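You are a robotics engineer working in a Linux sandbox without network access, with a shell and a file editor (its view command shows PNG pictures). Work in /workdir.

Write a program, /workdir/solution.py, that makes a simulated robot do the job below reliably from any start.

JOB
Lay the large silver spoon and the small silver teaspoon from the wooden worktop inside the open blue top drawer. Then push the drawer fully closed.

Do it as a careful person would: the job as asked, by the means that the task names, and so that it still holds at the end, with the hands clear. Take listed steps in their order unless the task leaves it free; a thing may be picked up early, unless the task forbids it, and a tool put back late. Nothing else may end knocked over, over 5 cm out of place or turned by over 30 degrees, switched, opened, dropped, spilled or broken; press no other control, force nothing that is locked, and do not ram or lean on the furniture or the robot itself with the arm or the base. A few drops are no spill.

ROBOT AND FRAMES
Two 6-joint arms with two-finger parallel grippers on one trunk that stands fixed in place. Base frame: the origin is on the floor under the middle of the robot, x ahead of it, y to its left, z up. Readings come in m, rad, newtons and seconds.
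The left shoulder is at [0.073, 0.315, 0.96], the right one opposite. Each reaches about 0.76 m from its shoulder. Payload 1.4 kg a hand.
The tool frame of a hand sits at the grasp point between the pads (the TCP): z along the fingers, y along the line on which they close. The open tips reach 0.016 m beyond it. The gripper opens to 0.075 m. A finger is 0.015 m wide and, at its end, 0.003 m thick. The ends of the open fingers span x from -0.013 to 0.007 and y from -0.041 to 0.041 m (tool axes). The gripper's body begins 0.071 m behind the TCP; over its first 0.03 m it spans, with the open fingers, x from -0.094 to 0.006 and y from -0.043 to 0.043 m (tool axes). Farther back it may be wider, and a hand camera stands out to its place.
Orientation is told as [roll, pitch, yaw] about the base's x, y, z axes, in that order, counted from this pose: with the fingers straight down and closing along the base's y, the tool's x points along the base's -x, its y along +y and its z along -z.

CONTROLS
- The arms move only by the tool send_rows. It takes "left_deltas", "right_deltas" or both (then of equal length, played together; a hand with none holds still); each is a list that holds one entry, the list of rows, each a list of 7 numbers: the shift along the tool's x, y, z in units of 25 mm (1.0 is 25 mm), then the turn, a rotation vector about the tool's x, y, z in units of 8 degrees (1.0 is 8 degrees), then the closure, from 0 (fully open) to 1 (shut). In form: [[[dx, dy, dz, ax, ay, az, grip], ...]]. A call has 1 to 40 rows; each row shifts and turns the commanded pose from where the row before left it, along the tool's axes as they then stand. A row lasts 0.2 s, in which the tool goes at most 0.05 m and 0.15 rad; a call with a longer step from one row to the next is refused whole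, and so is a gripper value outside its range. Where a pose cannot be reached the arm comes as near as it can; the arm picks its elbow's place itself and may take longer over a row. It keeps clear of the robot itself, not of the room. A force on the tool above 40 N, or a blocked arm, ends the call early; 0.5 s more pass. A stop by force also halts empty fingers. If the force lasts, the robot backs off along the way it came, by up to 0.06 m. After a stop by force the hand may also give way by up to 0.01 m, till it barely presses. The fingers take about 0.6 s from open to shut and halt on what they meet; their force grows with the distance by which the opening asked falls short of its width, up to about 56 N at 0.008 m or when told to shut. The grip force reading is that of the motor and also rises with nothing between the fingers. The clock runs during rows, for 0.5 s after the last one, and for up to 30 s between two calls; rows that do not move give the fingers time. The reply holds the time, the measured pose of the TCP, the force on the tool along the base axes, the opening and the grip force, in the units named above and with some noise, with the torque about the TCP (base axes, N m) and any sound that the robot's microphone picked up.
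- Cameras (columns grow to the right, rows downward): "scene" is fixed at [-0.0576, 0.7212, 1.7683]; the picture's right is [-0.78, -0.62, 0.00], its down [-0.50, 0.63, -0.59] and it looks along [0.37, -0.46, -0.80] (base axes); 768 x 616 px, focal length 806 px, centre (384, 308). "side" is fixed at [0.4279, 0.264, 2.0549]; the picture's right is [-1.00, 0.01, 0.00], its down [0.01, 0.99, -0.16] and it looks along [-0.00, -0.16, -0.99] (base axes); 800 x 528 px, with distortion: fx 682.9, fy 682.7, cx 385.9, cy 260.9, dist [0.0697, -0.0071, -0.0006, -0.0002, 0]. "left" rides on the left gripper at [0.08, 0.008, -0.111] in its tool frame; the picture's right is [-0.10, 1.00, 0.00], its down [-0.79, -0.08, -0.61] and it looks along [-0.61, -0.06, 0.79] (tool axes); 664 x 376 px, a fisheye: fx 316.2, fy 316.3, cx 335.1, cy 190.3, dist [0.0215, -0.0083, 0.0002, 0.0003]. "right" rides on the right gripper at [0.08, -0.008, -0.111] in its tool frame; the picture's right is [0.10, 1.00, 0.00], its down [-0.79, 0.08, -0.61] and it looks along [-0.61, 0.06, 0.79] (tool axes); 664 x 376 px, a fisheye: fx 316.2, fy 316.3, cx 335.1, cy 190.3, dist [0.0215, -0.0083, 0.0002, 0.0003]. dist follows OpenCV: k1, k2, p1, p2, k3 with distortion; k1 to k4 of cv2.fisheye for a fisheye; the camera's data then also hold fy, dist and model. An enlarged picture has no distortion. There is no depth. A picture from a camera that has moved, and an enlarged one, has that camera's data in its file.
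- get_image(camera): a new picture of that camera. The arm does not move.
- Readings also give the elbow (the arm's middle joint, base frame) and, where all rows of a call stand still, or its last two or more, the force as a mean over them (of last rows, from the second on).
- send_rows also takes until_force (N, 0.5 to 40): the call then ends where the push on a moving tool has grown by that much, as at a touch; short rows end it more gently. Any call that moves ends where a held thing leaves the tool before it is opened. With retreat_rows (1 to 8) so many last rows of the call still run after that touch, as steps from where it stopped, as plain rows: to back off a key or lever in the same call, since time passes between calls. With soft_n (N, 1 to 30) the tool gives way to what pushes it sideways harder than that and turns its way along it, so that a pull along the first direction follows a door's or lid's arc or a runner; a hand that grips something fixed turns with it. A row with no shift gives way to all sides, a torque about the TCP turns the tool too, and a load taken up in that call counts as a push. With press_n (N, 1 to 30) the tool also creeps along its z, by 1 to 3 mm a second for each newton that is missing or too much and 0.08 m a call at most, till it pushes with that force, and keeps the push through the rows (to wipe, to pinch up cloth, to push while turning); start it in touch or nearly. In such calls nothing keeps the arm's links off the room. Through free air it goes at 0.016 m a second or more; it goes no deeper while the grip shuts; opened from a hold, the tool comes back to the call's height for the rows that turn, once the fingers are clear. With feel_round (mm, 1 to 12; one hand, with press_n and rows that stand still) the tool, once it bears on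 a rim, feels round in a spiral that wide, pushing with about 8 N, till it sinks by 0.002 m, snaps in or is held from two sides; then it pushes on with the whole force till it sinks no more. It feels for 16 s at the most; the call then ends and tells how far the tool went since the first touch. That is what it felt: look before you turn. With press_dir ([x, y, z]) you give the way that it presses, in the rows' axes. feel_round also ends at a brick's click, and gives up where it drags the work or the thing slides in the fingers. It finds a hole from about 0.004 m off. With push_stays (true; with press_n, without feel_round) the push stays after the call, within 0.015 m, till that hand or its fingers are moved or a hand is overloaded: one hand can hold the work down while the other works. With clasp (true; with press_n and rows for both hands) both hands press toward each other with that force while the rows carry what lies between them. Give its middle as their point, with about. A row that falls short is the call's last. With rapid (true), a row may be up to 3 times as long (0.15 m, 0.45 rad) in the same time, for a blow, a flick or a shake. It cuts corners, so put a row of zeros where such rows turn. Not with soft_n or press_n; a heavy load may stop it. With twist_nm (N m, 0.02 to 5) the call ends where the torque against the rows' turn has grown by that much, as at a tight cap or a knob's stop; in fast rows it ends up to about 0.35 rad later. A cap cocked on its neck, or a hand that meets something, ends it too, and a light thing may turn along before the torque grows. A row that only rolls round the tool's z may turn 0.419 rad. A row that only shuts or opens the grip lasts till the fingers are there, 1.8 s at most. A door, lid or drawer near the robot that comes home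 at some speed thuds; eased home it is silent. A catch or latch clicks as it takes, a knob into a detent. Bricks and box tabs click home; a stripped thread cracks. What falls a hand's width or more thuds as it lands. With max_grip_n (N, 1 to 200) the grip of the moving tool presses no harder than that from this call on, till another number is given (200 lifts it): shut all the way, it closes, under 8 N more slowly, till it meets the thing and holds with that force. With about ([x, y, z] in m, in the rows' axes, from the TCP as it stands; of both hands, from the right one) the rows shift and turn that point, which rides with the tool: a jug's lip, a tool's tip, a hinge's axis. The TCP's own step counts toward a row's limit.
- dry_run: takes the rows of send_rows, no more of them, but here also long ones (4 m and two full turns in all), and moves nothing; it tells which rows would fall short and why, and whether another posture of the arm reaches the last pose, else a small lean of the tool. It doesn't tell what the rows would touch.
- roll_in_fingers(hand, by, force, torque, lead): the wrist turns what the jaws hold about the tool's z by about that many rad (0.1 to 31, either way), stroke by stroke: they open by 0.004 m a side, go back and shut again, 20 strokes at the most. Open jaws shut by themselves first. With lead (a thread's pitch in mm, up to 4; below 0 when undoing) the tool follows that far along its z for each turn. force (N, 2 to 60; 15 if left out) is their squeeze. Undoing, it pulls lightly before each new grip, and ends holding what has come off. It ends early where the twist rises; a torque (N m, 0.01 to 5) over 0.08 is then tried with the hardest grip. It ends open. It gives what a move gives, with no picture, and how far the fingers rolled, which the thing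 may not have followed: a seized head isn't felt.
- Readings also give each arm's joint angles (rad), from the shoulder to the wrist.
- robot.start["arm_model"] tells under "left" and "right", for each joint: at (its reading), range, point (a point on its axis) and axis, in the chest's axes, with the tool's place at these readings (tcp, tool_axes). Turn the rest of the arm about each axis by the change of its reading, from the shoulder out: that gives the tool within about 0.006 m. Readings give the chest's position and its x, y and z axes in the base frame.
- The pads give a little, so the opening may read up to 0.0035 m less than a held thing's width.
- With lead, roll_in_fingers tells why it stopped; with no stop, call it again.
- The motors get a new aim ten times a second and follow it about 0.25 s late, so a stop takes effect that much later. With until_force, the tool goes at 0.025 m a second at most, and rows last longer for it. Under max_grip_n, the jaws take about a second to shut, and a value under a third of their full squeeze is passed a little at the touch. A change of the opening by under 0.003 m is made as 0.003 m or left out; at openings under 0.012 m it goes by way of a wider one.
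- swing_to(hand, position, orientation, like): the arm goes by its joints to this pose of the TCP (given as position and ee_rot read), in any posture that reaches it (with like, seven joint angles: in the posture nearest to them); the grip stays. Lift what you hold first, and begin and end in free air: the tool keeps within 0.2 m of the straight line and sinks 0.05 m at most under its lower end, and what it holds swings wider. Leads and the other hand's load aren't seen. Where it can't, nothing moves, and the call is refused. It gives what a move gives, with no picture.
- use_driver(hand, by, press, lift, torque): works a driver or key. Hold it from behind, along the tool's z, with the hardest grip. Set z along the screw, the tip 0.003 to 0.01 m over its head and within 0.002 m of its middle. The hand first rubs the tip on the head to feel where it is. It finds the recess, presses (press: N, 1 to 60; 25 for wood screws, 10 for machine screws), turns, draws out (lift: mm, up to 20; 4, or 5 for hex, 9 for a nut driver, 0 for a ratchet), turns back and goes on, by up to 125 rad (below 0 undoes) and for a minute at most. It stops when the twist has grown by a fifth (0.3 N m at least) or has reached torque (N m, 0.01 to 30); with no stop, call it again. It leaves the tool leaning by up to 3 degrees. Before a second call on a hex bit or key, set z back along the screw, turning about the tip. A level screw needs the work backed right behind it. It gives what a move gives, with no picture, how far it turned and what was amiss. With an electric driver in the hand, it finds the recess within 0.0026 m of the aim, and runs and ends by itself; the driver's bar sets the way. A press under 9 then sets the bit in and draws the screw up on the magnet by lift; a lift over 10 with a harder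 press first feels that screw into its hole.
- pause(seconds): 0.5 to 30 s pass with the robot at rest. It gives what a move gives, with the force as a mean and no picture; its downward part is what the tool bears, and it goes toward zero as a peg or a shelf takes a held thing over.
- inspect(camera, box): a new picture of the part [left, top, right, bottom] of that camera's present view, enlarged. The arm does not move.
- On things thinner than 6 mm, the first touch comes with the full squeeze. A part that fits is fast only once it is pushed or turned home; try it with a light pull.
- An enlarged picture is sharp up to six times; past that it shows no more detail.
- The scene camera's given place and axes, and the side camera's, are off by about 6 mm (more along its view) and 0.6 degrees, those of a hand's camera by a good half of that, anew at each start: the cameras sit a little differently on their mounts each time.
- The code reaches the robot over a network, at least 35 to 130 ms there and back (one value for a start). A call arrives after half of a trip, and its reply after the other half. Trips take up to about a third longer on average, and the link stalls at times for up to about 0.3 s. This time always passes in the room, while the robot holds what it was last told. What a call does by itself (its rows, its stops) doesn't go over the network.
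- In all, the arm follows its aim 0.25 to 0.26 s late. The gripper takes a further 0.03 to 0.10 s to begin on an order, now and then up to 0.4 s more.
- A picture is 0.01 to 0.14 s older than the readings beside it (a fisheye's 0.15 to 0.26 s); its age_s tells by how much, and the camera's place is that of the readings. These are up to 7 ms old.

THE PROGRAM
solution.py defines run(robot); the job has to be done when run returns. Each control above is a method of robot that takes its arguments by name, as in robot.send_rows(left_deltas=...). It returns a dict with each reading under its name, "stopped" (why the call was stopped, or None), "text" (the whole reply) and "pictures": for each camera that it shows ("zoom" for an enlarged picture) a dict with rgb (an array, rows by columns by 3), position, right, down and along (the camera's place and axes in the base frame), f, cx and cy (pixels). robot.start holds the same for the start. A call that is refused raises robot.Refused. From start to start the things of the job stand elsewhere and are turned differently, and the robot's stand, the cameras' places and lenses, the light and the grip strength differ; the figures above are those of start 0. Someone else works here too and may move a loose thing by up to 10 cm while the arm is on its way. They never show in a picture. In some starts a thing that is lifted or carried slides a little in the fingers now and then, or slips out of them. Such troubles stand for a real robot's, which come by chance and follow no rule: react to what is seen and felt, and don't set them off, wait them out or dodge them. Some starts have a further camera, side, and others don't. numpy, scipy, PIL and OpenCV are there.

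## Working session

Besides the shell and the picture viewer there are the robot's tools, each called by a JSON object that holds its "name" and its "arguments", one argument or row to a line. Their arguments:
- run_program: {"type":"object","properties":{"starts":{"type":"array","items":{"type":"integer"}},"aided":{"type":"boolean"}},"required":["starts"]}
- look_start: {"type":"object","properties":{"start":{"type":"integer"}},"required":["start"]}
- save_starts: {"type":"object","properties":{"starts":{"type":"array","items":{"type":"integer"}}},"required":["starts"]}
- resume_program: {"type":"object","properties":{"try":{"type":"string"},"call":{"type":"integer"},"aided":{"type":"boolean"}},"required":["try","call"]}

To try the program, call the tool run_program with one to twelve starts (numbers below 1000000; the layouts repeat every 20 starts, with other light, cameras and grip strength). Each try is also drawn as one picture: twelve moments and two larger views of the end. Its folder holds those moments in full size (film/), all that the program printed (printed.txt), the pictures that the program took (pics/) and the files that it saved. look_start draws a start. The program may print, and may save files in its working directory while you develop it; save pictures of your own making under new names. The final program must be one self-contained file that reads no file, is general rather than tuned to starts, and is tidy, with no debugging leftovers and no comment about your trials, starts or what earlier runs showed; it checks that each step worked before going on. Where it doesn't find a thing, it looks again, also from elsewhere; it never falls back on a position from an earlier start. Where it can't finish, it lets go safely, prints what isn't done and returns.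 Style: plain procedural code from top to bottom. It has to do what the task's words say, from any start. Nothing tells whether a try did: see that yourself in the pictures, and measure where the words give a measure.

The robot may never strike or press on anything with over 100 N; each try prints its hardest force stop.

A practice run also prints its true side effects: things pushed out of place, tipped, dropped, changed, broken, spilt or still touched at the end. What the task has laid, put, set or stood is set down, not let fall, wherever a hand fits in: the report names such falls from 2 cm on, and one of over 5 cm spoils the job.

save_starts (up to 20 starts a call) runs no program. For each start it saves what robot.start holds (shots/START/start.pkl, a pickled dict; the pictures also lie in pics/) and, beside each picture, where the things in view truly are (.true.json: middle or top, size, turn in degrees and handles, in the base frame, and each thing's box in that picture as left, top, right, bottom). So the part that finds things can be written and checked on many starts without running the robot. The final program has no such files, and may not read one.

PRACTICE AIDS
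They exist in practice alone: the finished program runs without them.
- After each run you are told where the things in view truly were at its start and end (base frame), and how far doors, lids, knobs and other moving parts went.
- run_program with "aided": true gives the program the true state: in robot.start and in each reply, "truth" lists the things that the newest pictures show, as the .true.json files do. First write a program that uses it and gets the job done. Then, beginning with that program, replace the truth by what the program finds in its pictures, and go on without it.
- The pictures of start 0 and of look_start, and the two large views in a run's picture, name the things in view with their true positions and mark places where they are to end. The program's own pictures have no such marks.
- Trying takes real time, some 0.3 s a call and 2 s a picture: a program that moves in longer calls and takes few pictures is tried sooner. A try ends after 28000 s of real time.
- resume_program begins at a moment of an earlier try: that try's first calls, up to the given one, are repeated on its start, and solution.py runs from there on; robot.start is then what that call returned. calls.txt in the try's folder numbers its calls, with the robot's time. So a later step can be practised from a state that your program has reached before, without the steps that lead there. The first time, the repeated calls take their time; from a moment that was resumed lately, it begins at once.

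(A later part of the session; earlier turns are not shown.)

View /workdir/dev/scene_0.png

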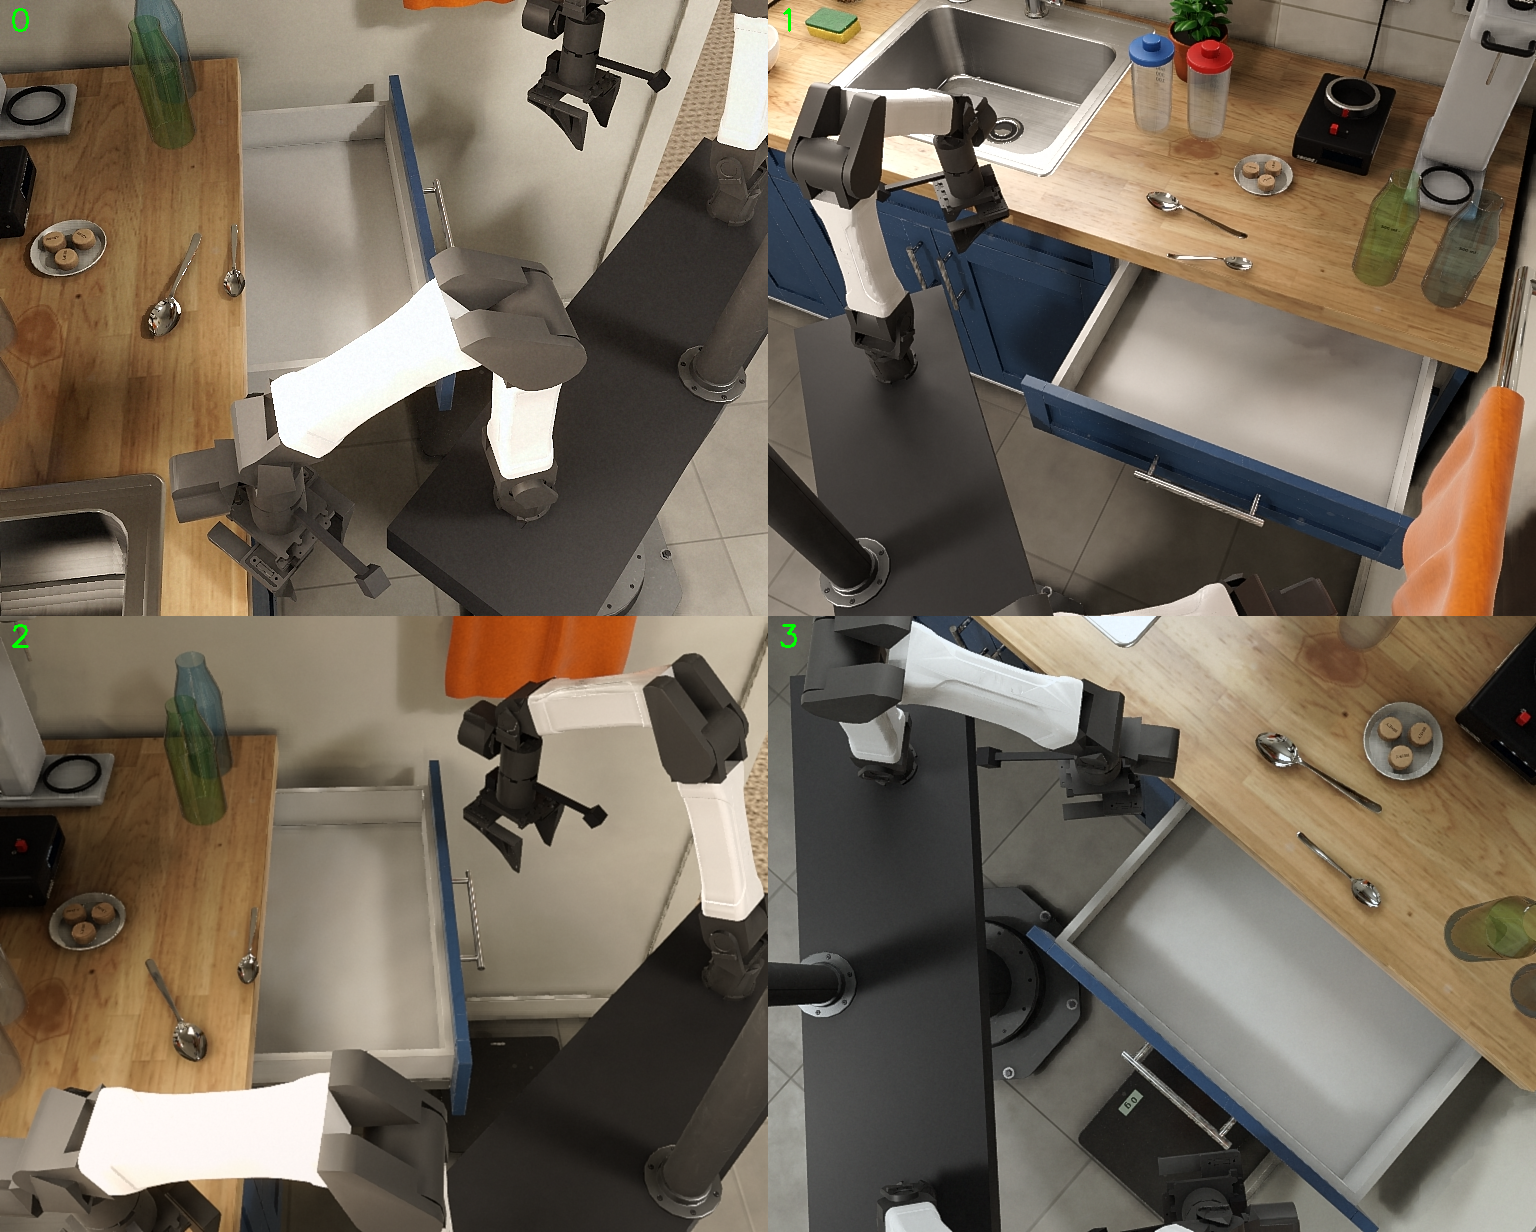

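View /workdir/dev/scene_4.png

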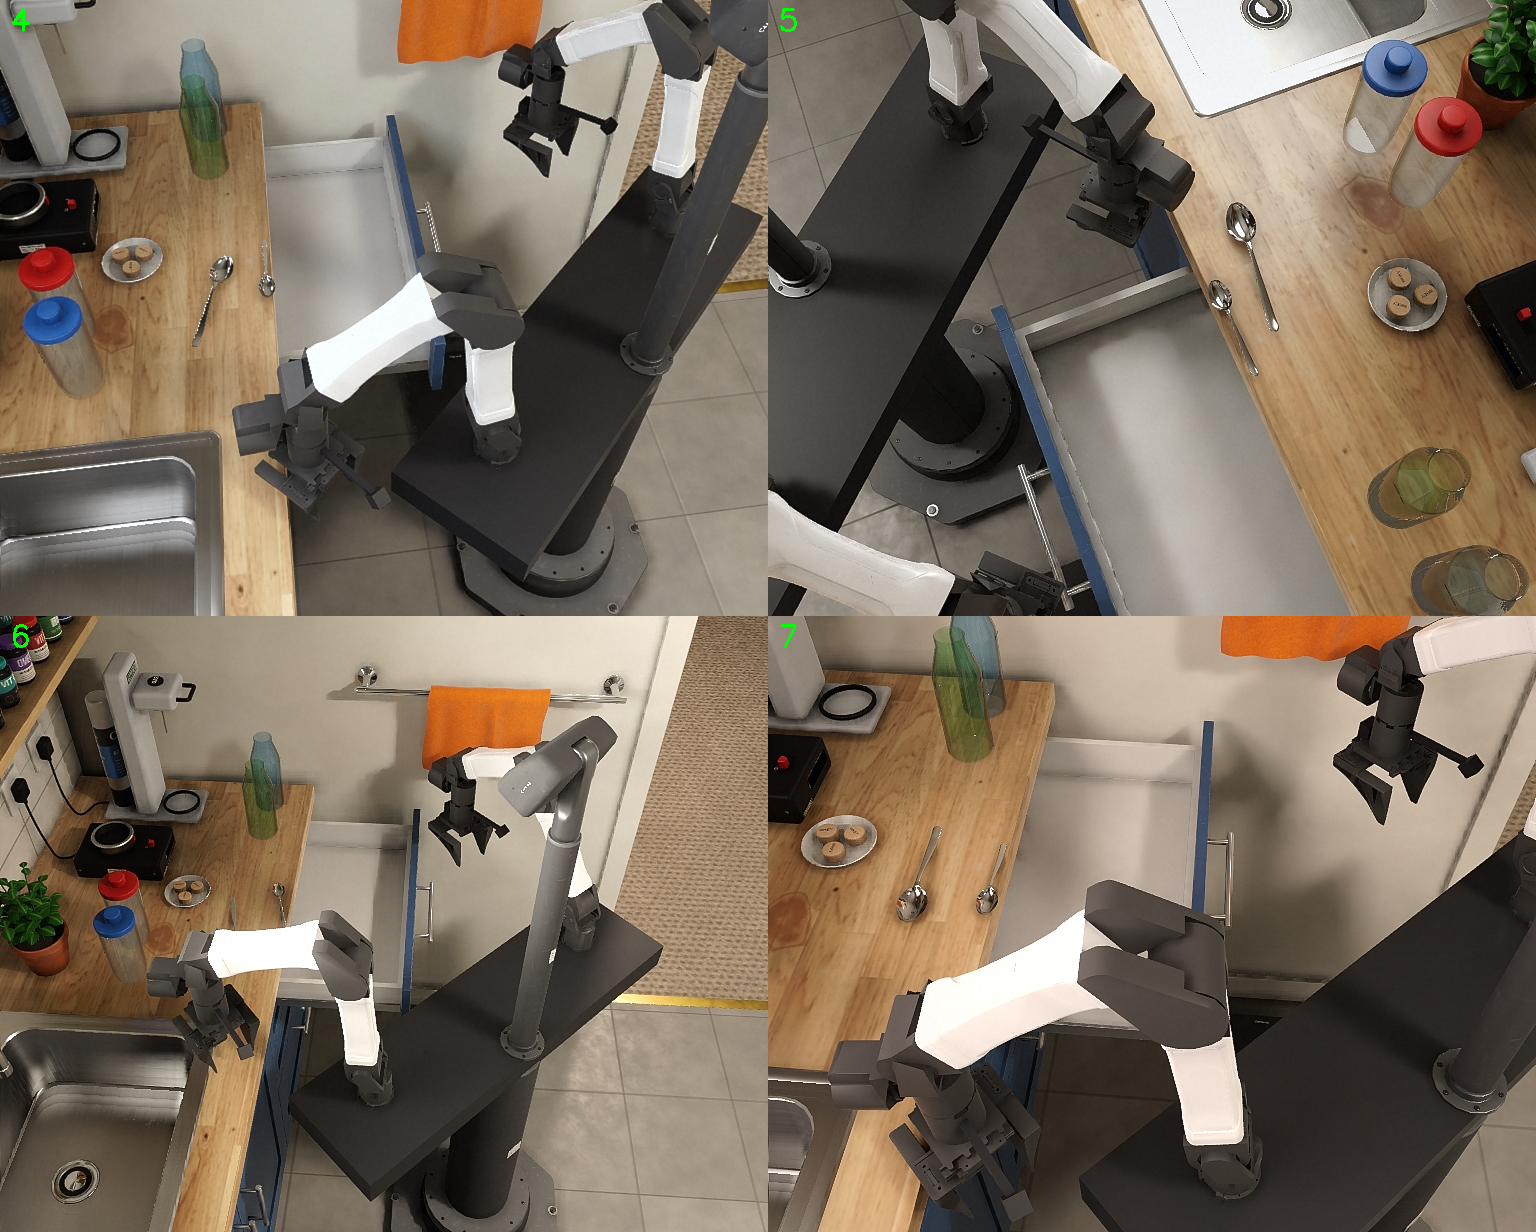

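```bash
cd /workdir; python3 -c "
import pickle, numpy as np, json, glob
for i in range(20):
    d=pickle.load(open(f'shots/{i}/start.pkl','rb'))
    T={}
    for f in glob.glob(f'shots/{i}/pics/*.true.json'):
        for t in json.load(open(f))['things']: T[t['name']]=t
    s=d['pictures']['scene']
    print(i,'L',d['left_position'],'R',d['right_position'],'cam',s['position'],s['along'],s['f'], 'chest', d['chest position'])
    for n in ['spoon','teaspoon']:
        t=T.get(n); print('   ',n,t and (t['centre'],t['size'],t['yaw'],t['handles'],t['foot_top_z']))
    t=T['top shake counter drawer']; print('    drawer',t['centre'],t['handles'],t['axis'],t['now'],t['shut_open'], T['top shake counter drawer inside'])
    print('    ',[ (n,T[n].get('centre')) for n in T if 'spoon' not in n and 'drawer' not in n])
"
```

```text
0 L [0.1972, 0.5191, 0.8864] R [0.3081, -0.3008, 0.885] cam [-0.0576  0.7212  1.7683] [ 0.3712 -0.4639 -0.8044] 806.2 chest [0.0, 0.0001, 0.9599]
    spoon ([0.582, 0.353, 0.919], [0.189, 0.039, 0.018], 121.0, [[0.595, 0.33, 0.918]], [0.91, 0.928])
    teaspoon ([0.553, 0.277, 0.917], [0.14, 0.029, 0.014], 135.0, [[0.567, 0.263, 0.917]], [0.91, 0.924])
    drawer [0.593, 0.121, 0.778] [[0.42, -0.052, 0.796]] [-0.71, -0.71, 0.0] 0.32 [0.0, 0.475] {'name': 'top shake counter drawer inside', 'top': [0.64, 0.168, 0.76], 'size': [0.523, 0.486], 'yaw': -45.0}
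     [('gym towel', [0.543, -0.324, 1.132]), ('shaker cup', [0.622, 0.622, 0.985])]
1 L [0.2056, 0.5211, 0.8885] R [0.3054, -0.3023, 0.8844] cam [ 0.1993 -0.4398  1.8452] [ 0.2331  0.5612 -0.7942] 753.2 chest [0.0, -0.0002, 0.9601]
    spoon ([0.598, 0.363, 0.919], [0.189, 0.039, 0.018], 130.0, [[0.614, 0.343, 0.918]], [0.91, 0.928])
    teaspoon ([0.577, 0.266, 0.917], [0.14, 0.029, 0.014], -34.0, [[0.561, 0.277, 0.917]], [0.91, 0.924])
    drawer [0.593, 0.121, 0.778] [[0.42, -0.052, 0.796]] [-0.71, -0.71, 0.0] 0.32 [0.0, 0.475] {'name': 'top shake counter drawer inside', 'top': [0.64, 0.168, 0.76], 'size': [0.523, 0.486], 'yaw': -45.0}
     [('gym towel', [0.543, -0.324, 1.132]), ('shaker cup', [0.622, 0.622, 0.985])]
2 L [0.2433, 0.4852, 0.9818] R [0.3971, -0.2972, 0.8843] cam [-0.069   0.5217  1.804 ] [ 0.4391 -0.4709 -0.7651] 846.2 chest [-0.0, -0.0002, 0.96]
    spoon ([0.546, 0.273, 0.919], [0.189, 0.039, 0.018], 163.0, [[0.571, 0.265, 0.918]], [0.91, 0.928])
    teaspoon ([0.553, 0.136, 0.917], [0.14, 0.029, 0.014], 135.0, [[0.567, 0.122, 0.917]], [0.91, 0.924])
    drawer [0.593, -0.02, 0.778] [[0.42, -0.193, 0.796]] [-0.71, -0.71, 0.0] 0.32 [0.0, 0.475] {'name': 'top shake counter drawer inside', 'top': [0.64, 0.027, 0.76], 'size': [0.523, 0.486], 'yaw': -45.0}
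     [('gym towel', [0.543, -0.465, 1.132]), ('shaker cup', [0.622, 0.481, 0.985]), ('shaker lid', [0.622, 0.481, 1.077])]
3 L [0.3015, 0.2457, 0.8851] R [0.3983, -0.3033, 0.8841] cam [ 0.4004 -0.0294  1.98  ] [ 0.0045  0.0725 -0.9974] 827.2 chest [-0.0001, 0.0, 0.96]
    spoon ([0.634, 0.229, 0.919], [0.189, 0.039, 0.018], 146.0, [[0.655, 0.214, 0.918]], [0.91, 0.928])
    teaspoon ([0.648, 0.104, 0.917], [0.14, 0.029, 0.014], -47.0, [[0.635, 0.118, 0.917]], [0.91, 0.924])
    drawer [0.593, -0.02, 0.778] [[0.42, -0.193, 0.796]] [-0.71, -0.71, 0.0] 0.32 [0.0, 0.475] {'name': 'top shake counter drawer inside', 'top': [0.64, 0.027, 0.76], 'size': [0.523, 0.486], 'yaw': -45.0}
     [('gym towel', [0.543, -0.465, 1.132]), ('shaker cup', [0.622, 0.481, 0.985]), ('whey tablet', [0.74, 0.243, 0.922]), ('shaker lid', [0.622, 0.481, 1.077]), ('whey tablet dish', [0.746, 0.265, 0.917])]
4 L [0.2015, 0.5209, 0.8846] R [0.3066, -0.303, 0.8845] cam [-0.1953  0.9234  2.0171] [ 0.3791 -0.4984 -0.7797] 846.2 chest [-0.0001, -0.0001, 0.9598]
    spoon ([0.576, 0.387, 0.919], [0.189, 0.039, 0.018], -63.0, [[0.564, 0.41, 0.918]], [0.91, 0.928])
    teaspoon ([0.553, 0.277, 0.917], [0.14, 0.029, 0.014], 135.0, [[0.567, 0.263, 0.917]], [0.91, 0.924])
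    drawer [0.593, 0.121, 0.778] [[0.42, -0.052, 0.796]] [-0.71, -0.71, 0.0] 0.32 [0.0, 0.475] {'name': 'top shake counter drawer inside', 'top': [0.64, 0.168, 0.76], 'size': [0.523, 0.486], 'yaw': -45.0}
     [('gym towel', [0.543, -0.324, 1.132]), ('shaker cup', [0.622, 0.622, 0.985])]
5 L [0.2998, 0.2442, 0.8846] R [0.3965, -0.3019, 0.8843] cam [ 0.6026 -0.2436  1.9553] [-0.1358  0.3261 -0.9355] 846.2 chest [0.0, -0.0001, 0.96]
    spoon ([0.547, 0.227, 0.919], [0.189, 0.039, 0.018], 128.0, [[0.563, 0.206, 0.918]], [0.91, 0.928])
    teaspoon ([0.553, 0.136, 0.917], [0.14, 0.029, 0.014], 135.0, [[0.567, 0.122, 0.917]], [0.91, 0.924])
    drawer [0.593, -0.02, 0.778] [[0.42, -0.193, 0.796]] [-0.71, -0.71, 0.0] 0.32 [0.0, 0.475] {'name': 'top shake counter drawer inside', 'top': [0.64, 0.027, 0.76], 'size': [0.523, 0.486], 'yaw': -45.0}
     [('gym towel', [0.543, -0.465, 1.132]), ('shaker cup', [0.622, 0.481, 0.985]), ('whey tablet', [0.74, 0.243, 0.922]), ('shaker lid', [0.622, 0.481, 1.077]), ('whey tablet dish', [0.746, 0.265, 0.917])]
6 L [0.233, 0.4936, 0.9811] R [0.3991, -0.3009, 0.8846] cam [-0.6048  0.8717  2.259 ] [ 0.5208 -0.4495 -0.7257] 846.2 chest [-0.0002, 0.0001, 0.9601]
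    spoon ([0.553, 0.279, 0.919], [0.189, 0.039, 0.018], 150.0, [[0.576, 0.266, 0.918]], [0.91, 0.928])
    teaspoon ([0.538, 0.166, 0.917], [0.14, 0.029, 0.014], -31.0, [[0.521, 0.176, 0.917]], [0.91, 0.924])
    drawer [0.557, 0.015, 0.778] [[0.384, -0.158, 0.796]] [-0.71, -0.71, 0.0] 0.32 [0.0, 0.475] {'name': 'top shake counter drawer inside', 'top': [0.604, 0.062, 0.76], 'size': [0.523, 0.486], 'yaw': -45.0}
     [('gym towel', [0.508, -0.43, 1.132]), ('shaker cup', [0.672, 0.46, 0.985]), ('shaker lid', [0.672, 0.46, 1.077])]
7 L [0.1987, 0.5209, 0.885] R [0.3078, -0.2987, 0.8844] cam [-0.1695  0.6243  1.738 ] [ 0.4813 -0.4112 -0.7741] 831.6 chest [0.0, 0.0001, 0.9599]
    spoon ([0.623, 0.346, 0.919], [0.189, 0.039, 0.018], 137.0, [[0.642, 0.328, 0.918]], [0.91, 0.928])
    teaspoon ([0.553, 0.277, 0.917], [0.14, 0.029, 0.014], 135.0, [[0.567, 0.263, 0.917]], [0.91, 0.924])
    drawer [0.593, 0.121, 0.778] [[0.42, -0.052, 0.796]] [-0.71, -0.71, 0.0] 0.32 [0.0, 0.475] {'name': 'top shake counter drawer inside', 'top': [0.64, 0.168, 0.76], 'size': [0.523, 0.486], 'yaw': -45.0}
     [('gym towel', [0.543, -0.324, 1.132]), ('shaker cup', [0.622, 0.622, 0.985])]
8 L [0.2998, 0.2465, 0.8845] R [0.3932, -0.2976, 0.884] cam [0.0933 0.4245 1.7904] [ 0.3164 -0.4147 -0.8532] 803.8 chest [-0.0, 0.0, 0.96]
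    spoon ([0.525, 0.194, 0.919], [0.189, 0.039, 0.018], 127.0, [[0.54, 0.173, 0.918]], [0.91, 0.928])
    teaspoon ([0.535, 0.281, 0.917], [0.14, 0.029, 0.014], -41.0, [[0.52, 0.294, 0.917]], [0.91, 0.924])
    drawer [0.557, 0.015, 0.778] [[0.384, -0.158, 0.796]] [-0.71, -0.71, 0.0] 0.32 [0.0, 0.475] {'name': 'top shake counter drawer inside', 'top': [0.604, 0.062, 0.76], 'size': [0.523, 0.486], 'yaw': -45.0}
     [('gym towel', [0.508, -0.43, 1.132]), ('shaker cup', [0.672, 0.46, 0.985]), ('whey tablet', [0.733, 0.307, 0.922]), ('whey tablet dish', [0.711, 0.301, 0.917]), ('shaker lid', [0.587, 0.516, 1.077])]
9 L [0.3059, 0.3026, 0.8843] R [0.3988, -0.3035, 0.8842] cam [0.0773 0.5718 1.7055] [ 0.3827 -0.5214 -0.7626] 807.3 chest [0.0001, -0.0002, 0.96]
    spoon ([0.677, 0.118, 0.919], [0.189, 0.039, 0.018], -33.0, [[0.654, 0.132, 0.918]], [0.91, 0.928])
    teaspoon ([0.735, 0.165, 0.917], [0.14, 0.029, 0.014], 138.0, [[0.749, 0.152, 0.917]], [0.91, 0.924])
    drawer [0.663, -0.02, 0.778] [[0.49, -0.193, 0.796]] [-0.71, -0.71, 0.0] 0.32 [0.0, 0.475] {'name': 'top shake counter drawer inside', 'top': [0.71, 0.027, 0.76], 'size': [0.523, 0.486], 'yaw': -45.0}
     [('gym towel', [0.614, -0.465, 1.132]), ('shaker cup', [0.693, 0.481, 0.985])]
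10 L [0.3973, 0.2993, 0.885] R [0.3063, -0.3029, 0.8844] cam [ 0.5611 -0.2034  1.9391] [-0.1346  0.3495 -0.9272] 846.2 chest [-0.0001, -0.0, 0.96]
    spoon ([0.669, 0.328, 0.919], [0.189, 0.039, 0.018], -52.0, [[0.653, 0.349, 0.918]], [0.91, 0.928])
    teaspoon ([0.53, 0.326, 0.917], [0.14, 0.029, 0.014], -68.0, [[0.522, 0.344, 0.917]], [0.91, 0.924])
    drawer [0.593, 0.121, 0.778] [[0.42, -0.052, 0.796]] [-0.71, -0.71, 0.0] 0.32 [0.0, 0.475] {'name': 'top shake counter drawer inside', 'top': [0.64, 0.168, 0.76], 'size': [0.523, 0.486], 'yaw': -45.0}
     [('gym towel', [0.543, -0.324, 1.132]), ('whey tablet', [0.768, 0.413, 0.922]), ('whey tablet dish', [0.746, 0.407, 0.917]), ('shaker cup', [0.707, 0.566, 0.985]), ('shaker lid', [0.707, 0.566, 1.077])]
11 L [0.299, 0.2442, 0.8852] R [0.3987, -0.2988, 0.8847] cam [0.0917 0.4764 1.7417] [ 0.3652 -0.462  -0.8082] 846.2 chest [0.0, -0.0001, 0.9599]
    spoon ([0.665, 0.199, 0.919], [0.189, 0.039, 0.018], -42.0, [[0.646, 0.216, 0.918]], [0.91, 0.928])
    teaspoon ([0.623, 0.065, 0.917], [0.14, 0.029, 0.014], 135.0, [[0.637, 0.051, 0.917]], [0.91, 0.924])
    drawer [0.663, -0.091, 0.778] [[0.49, -0.264, 0.796]] [-0.71, -0.71, 0.0] 0.32 [0.0, 0.475] {'name': 'top shake counter drawer inside', 'top': [0.71, -0.044, 0.76], 'size': [0.523, 0.486], 'yaw': -45.0}
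     [('gym towel', [0.614, -0.536, 1.132]), ('shaker cup', [0.693, 0.41, 0.985])]
12 L [0.2994, 0.2462, 0.8843] R [0.3972, -0.3032, 0.8839] cam [0.0821 0.487  1.728 ] [ 0.3504 -0.4937 -0.7959] 845.1 chest [0.0003, 0.0, 0.9601]
    spoon ([0.729, 0.078, 0.919], [0.189, 0.039, 0.018], 144.0, [[0.75, 0.063, 0.918]], [0.91, 0.928])
    teaspoon ([0.588, 0.1, 0.917], [0.14, 0.029, 0.014], 135.0, [[0.602, 0.087, 0.917]], [0.91, 0.924])
    drawer [0.628, -0.056, 0.778] [[0.455, -0.229, 0.796]] [-0.71, -0.71, 0.0] 0.32 [0.0, 0.475] {'name': 'top shake counter drawer inside', 'top': [0.675, -0.009, 0.76], 'size': [0.523, 0.486], 'yaw': -45.0}
     [('gym towel', [0.578, -0.5, 1.132]), ('shaker cup', [0.658, 0.445, 0.985]), ('shaker lid', [0.658, 0.445, 1.077])]
13 L [0.3928, 0.3013, 0.8912] R [0.3054, -0.2996, 0.8843] cam [ 0.5433 -0.0494  1.9667] [-0.1209  0.2085 -0.9705] 798.6 chest [0.0, 0.0001, 0.9599]
    spoon ([0.636, 0.313, 0.919], [0.189, 0.039, 0.018], -50.0, [[0.619, 0.333, 0.918]], [0.91, 0.928])
    teaspoon ([0.667, 0.368, 0.917], [0.14, 0.029, 0.014], 138.0, [[0.681, 0.355, 0.917]], [0.91, 0.924])
    drawer [0.593, 0.121, 0.778] [[0.42, -0.052, 0.796]] [-0.71, -0.71, 0.0] 0.32 [0.0, 0.475] {'name': 'top shake counter drawer inside', 'top': [0.64, 0.168, 0.76], 'size': [0.523, 0.486], 'yaw': -45.0}
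     [('gym towel', [0.543, -0.324, 1.132]), ('whey tablet', [0.768, 0.413, 0.922]), ('whey tablet dish', [0.746, 0.407, 0.917]), ('shaker cup', [0.707, 0.566, 0.985]), ('shaker lid', [0.707, 0.566, 1.077])]
14 L [0.0867, 0.6401, 0.9867] R [0.3973, -0.3005, 0.8841] cam [ 0.9402 -0.7847  1.8965] [-0.3949  0.726  -0.563 ] 846.2 chest [-0.0001, -0.0001, 0.96]
    spoon ([0.307, 0.582, 0.919], [0.189, 0.039, 0.018], -180.0, [[0.333, 0.582, 0.918]], [0.91, 0.928])
    teaspoon ([0.432, 0.511, 0.917], [0.14, 0.029, 0.014], -6.0, [[0.413, 0.513, 0.917]], [0.91, 0.924])
    drawer [0.483, 0.405, 0.778] [[0.483, 0.16, 0.796]] [0.0, -1.0, 0.0] 0.32 [0.0, 0.475] {'name': 'top shake counter drawer inside', 'top': [0.483, 0.471, 0.76], 'size': [0.523, 0.486], 'yaw': 0.0}
     [('shaker cup', [0.25, 0.8, 0.985]), ('shaker lid', [0.25, 0.8, 1.077]), ('whey tablet', [0.401, 0.735, 0.922]), ('whey tablet dish', [0.39, 0.715, 0.917]), ('pot of basil', [0.17, 0.96, 1.035]), ('shake mixer power switch', [0.482, 0.81, 0.978])]
15 L [0.3054, 0.2999, 0.8854] R [0.3979, -0.3025, 0.8843] cam [0.0908 0.6828 1.611 ] [ 0.3599 -0.6324 -0.686 ] 846.2 chest [-0.0001, 0.0001, 0.9603]
    spoon ([0.65, 0.194, 0.919], [0.189, 0.039, 0.018], -45.0, [[0.631, 0.213, 0.918]], [0.91, 0.928])
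    teaspoon ([0.623, 0.136, 0.917], [0.14, 0.029, 0.014], 135.0, [[0.637, 0.122, 0.917]], [0.91, 0.924])
    drawer [0.663, -0.02, 0.778] [[0.49, -0.193, 0.796]] [-0.71, -0.71, 0.0] 0.32 [0.0, 0.475] {'name': 'top shake counter drawer inside', 'top': [0.71, 0.027, 0.76], 'size': [0.523, 0.486], 'yaw': -45.0}
     [('gym towel', [0.614, -0.465, 1.132]), ('shaker cup', [0.693, 0.481, 0.985])]
16 L [0.2983, 0.2442, 0.8843] R [0.3974, -0.3007, 0.8835] cam [-0.0157 -0.7836  1.9884] [ 0.3005  0.6129 -0.7308] 846.2 chest [0.0001, 0.0001, 0.9602]
    spoon ([0.632, 0.187, 0.919], [0.189, 0.039, 0.018], 121.0, [[0.646, 0.164, 0.918]], [0.91, 0.928])
    teaspoon ([0.476, 0.262, 0.917], [0.14, 0.029, 0.014], 60.0, [[0.466, 0.245, 0.916]], [0.908, 0.925])
    drawer [0.593, -0.02, 0.778] [[0.42, -0.193, 0.796]] [-0.71, -0.71, 0.0] 0.32 [0.0, 0.475] {'name': 'top shake counter drawer inside', 'top': [0.64, 0.027, 0.76], 'size': [0.523, 0.486], 'yaw': -45.0}
     [('gym towel', [0.543, -0.465, 1.132]), ('shaker cup', [0.622, 0.481, 0.985]), ('whey tablet', [0.74, 0.243, 0.922]), ('shaker lid', [0.622, 0.481, 1.077]), ('whey tablet dish', [0.746, 0.265, 0.917])]
17 L [0.3068, 0.2973, 0.885] R [0.3945, -0.297, 0.8843] cam [-0.0064  0.5861  2.1039] [ 0.3404 -0.4078 -0.8472] 846.2 chest [-0.0, 0.0, 0.9601]
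    spoon ([0.764, 0.124, 0.919], [0.189, 0.039, 0.018], -36.0, [[0.743, 0.139, 0.918]], [0.91, 0.928])
    teaspoon ([0.636, 0.189, 0.917], [0.14, 0.029, 0.014], -126.0, [[0.647, 0.204, 0.917]], [0.91, 0.924])
    drawer [0.663, -0.02, 0.778] [[0.49, -0.193, 0.796]] [-0.71, -0.71, 0.0] 0.32 [0.0, 0.475] {'name': 'top shake counter drawer inside', 'top': [0.71, 0.027, 0.76], 'size': [0.523, 0.486], 'yaw': -45.0}
     [('gym towel', [0.614, -0.465, 1.132]), ('shaker cup', [0.693, 0.481, 0.985])]
18 L [0.2391, 0.5429, 0.9256] R [0.3062, -0.3023, 0.8845] cam [-0.0029 -0.7653  1.9639] [ 0.3014  0.6183 -0.7259] 845.0 chest [0.0001, 0.0001, 0.9599]
    spoon ([0.571, 0.373, 0.919], [0.189, 0.039, 0.018], -27.0, [[0.548, 0.385, 0.918]], [0.91, 0.928])
    teaspoon ([0.553, 0.277, 0.917], [0.14, 0.029, 0.014], 135.0, [[0.567, 0.263, 0.917]], [0.91, 0.924])
    drawer [0.593, 0.121, 0.778] [[0.42, -0.052, 0.796]] [-0.71, -0.71, 0.0] 0.32 [0.0, 0.475] {'name': 'top shake counter drawer inside', 'top': [0.64, 0.168, 0.76], 'size': [0.523, 0.486], 'yaw': -45.0}
     [('gym towel', [0.543, -0.324, 1.132]), ('shaker cup', [0.622, 0.622, 0.985]), ('shaker lid', [0.622, 0.622, 1.077])]
19 L [0.3003, 0.2462, 0.8855] R [0.3983, -0.3011, 0.8847] cam [ 0.307 -0.115  1.962] [ 0.1127  0.1495 -0.9823] 642.9 chest [-0.0001, 0.0, 0.9601]
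    spoon ([0.622, 0.089, 0.919], [0.189, 0.039, 0.018], 143.0, [[0.643, 0.073, 0.918]], [0.91, 0.928])
    teaspoon ([0.607, 0.234, 0.917], [0.14, 0.029, 0.014], 138.0, [[0.622, 0.221, 0.917]], [0.91, 0.924])
    drawer [0.593, -0.02, 0.778] [[0.42, -0.193, 0.796]] [-0.71, -0.71, 0.0] 0.32 [0.0, 0.475] {'name': 'top shake counter drawer inside', 'top': [0.64, 0.027, 0.76], 'size': [0.523, 0.486], 'yaw': -45.0}
     [('gym towel', [0.543, -0.465, 1.132]), ('shaker cup', [0.622, 0.481, 0.985]), ('whey tablet', [0.74, 0.243, 0.922]), ('shaker lid', [0.622, 0.481, 1.077]), ('whey tablet dish', [0.746, 0.265, 0.917])]
```

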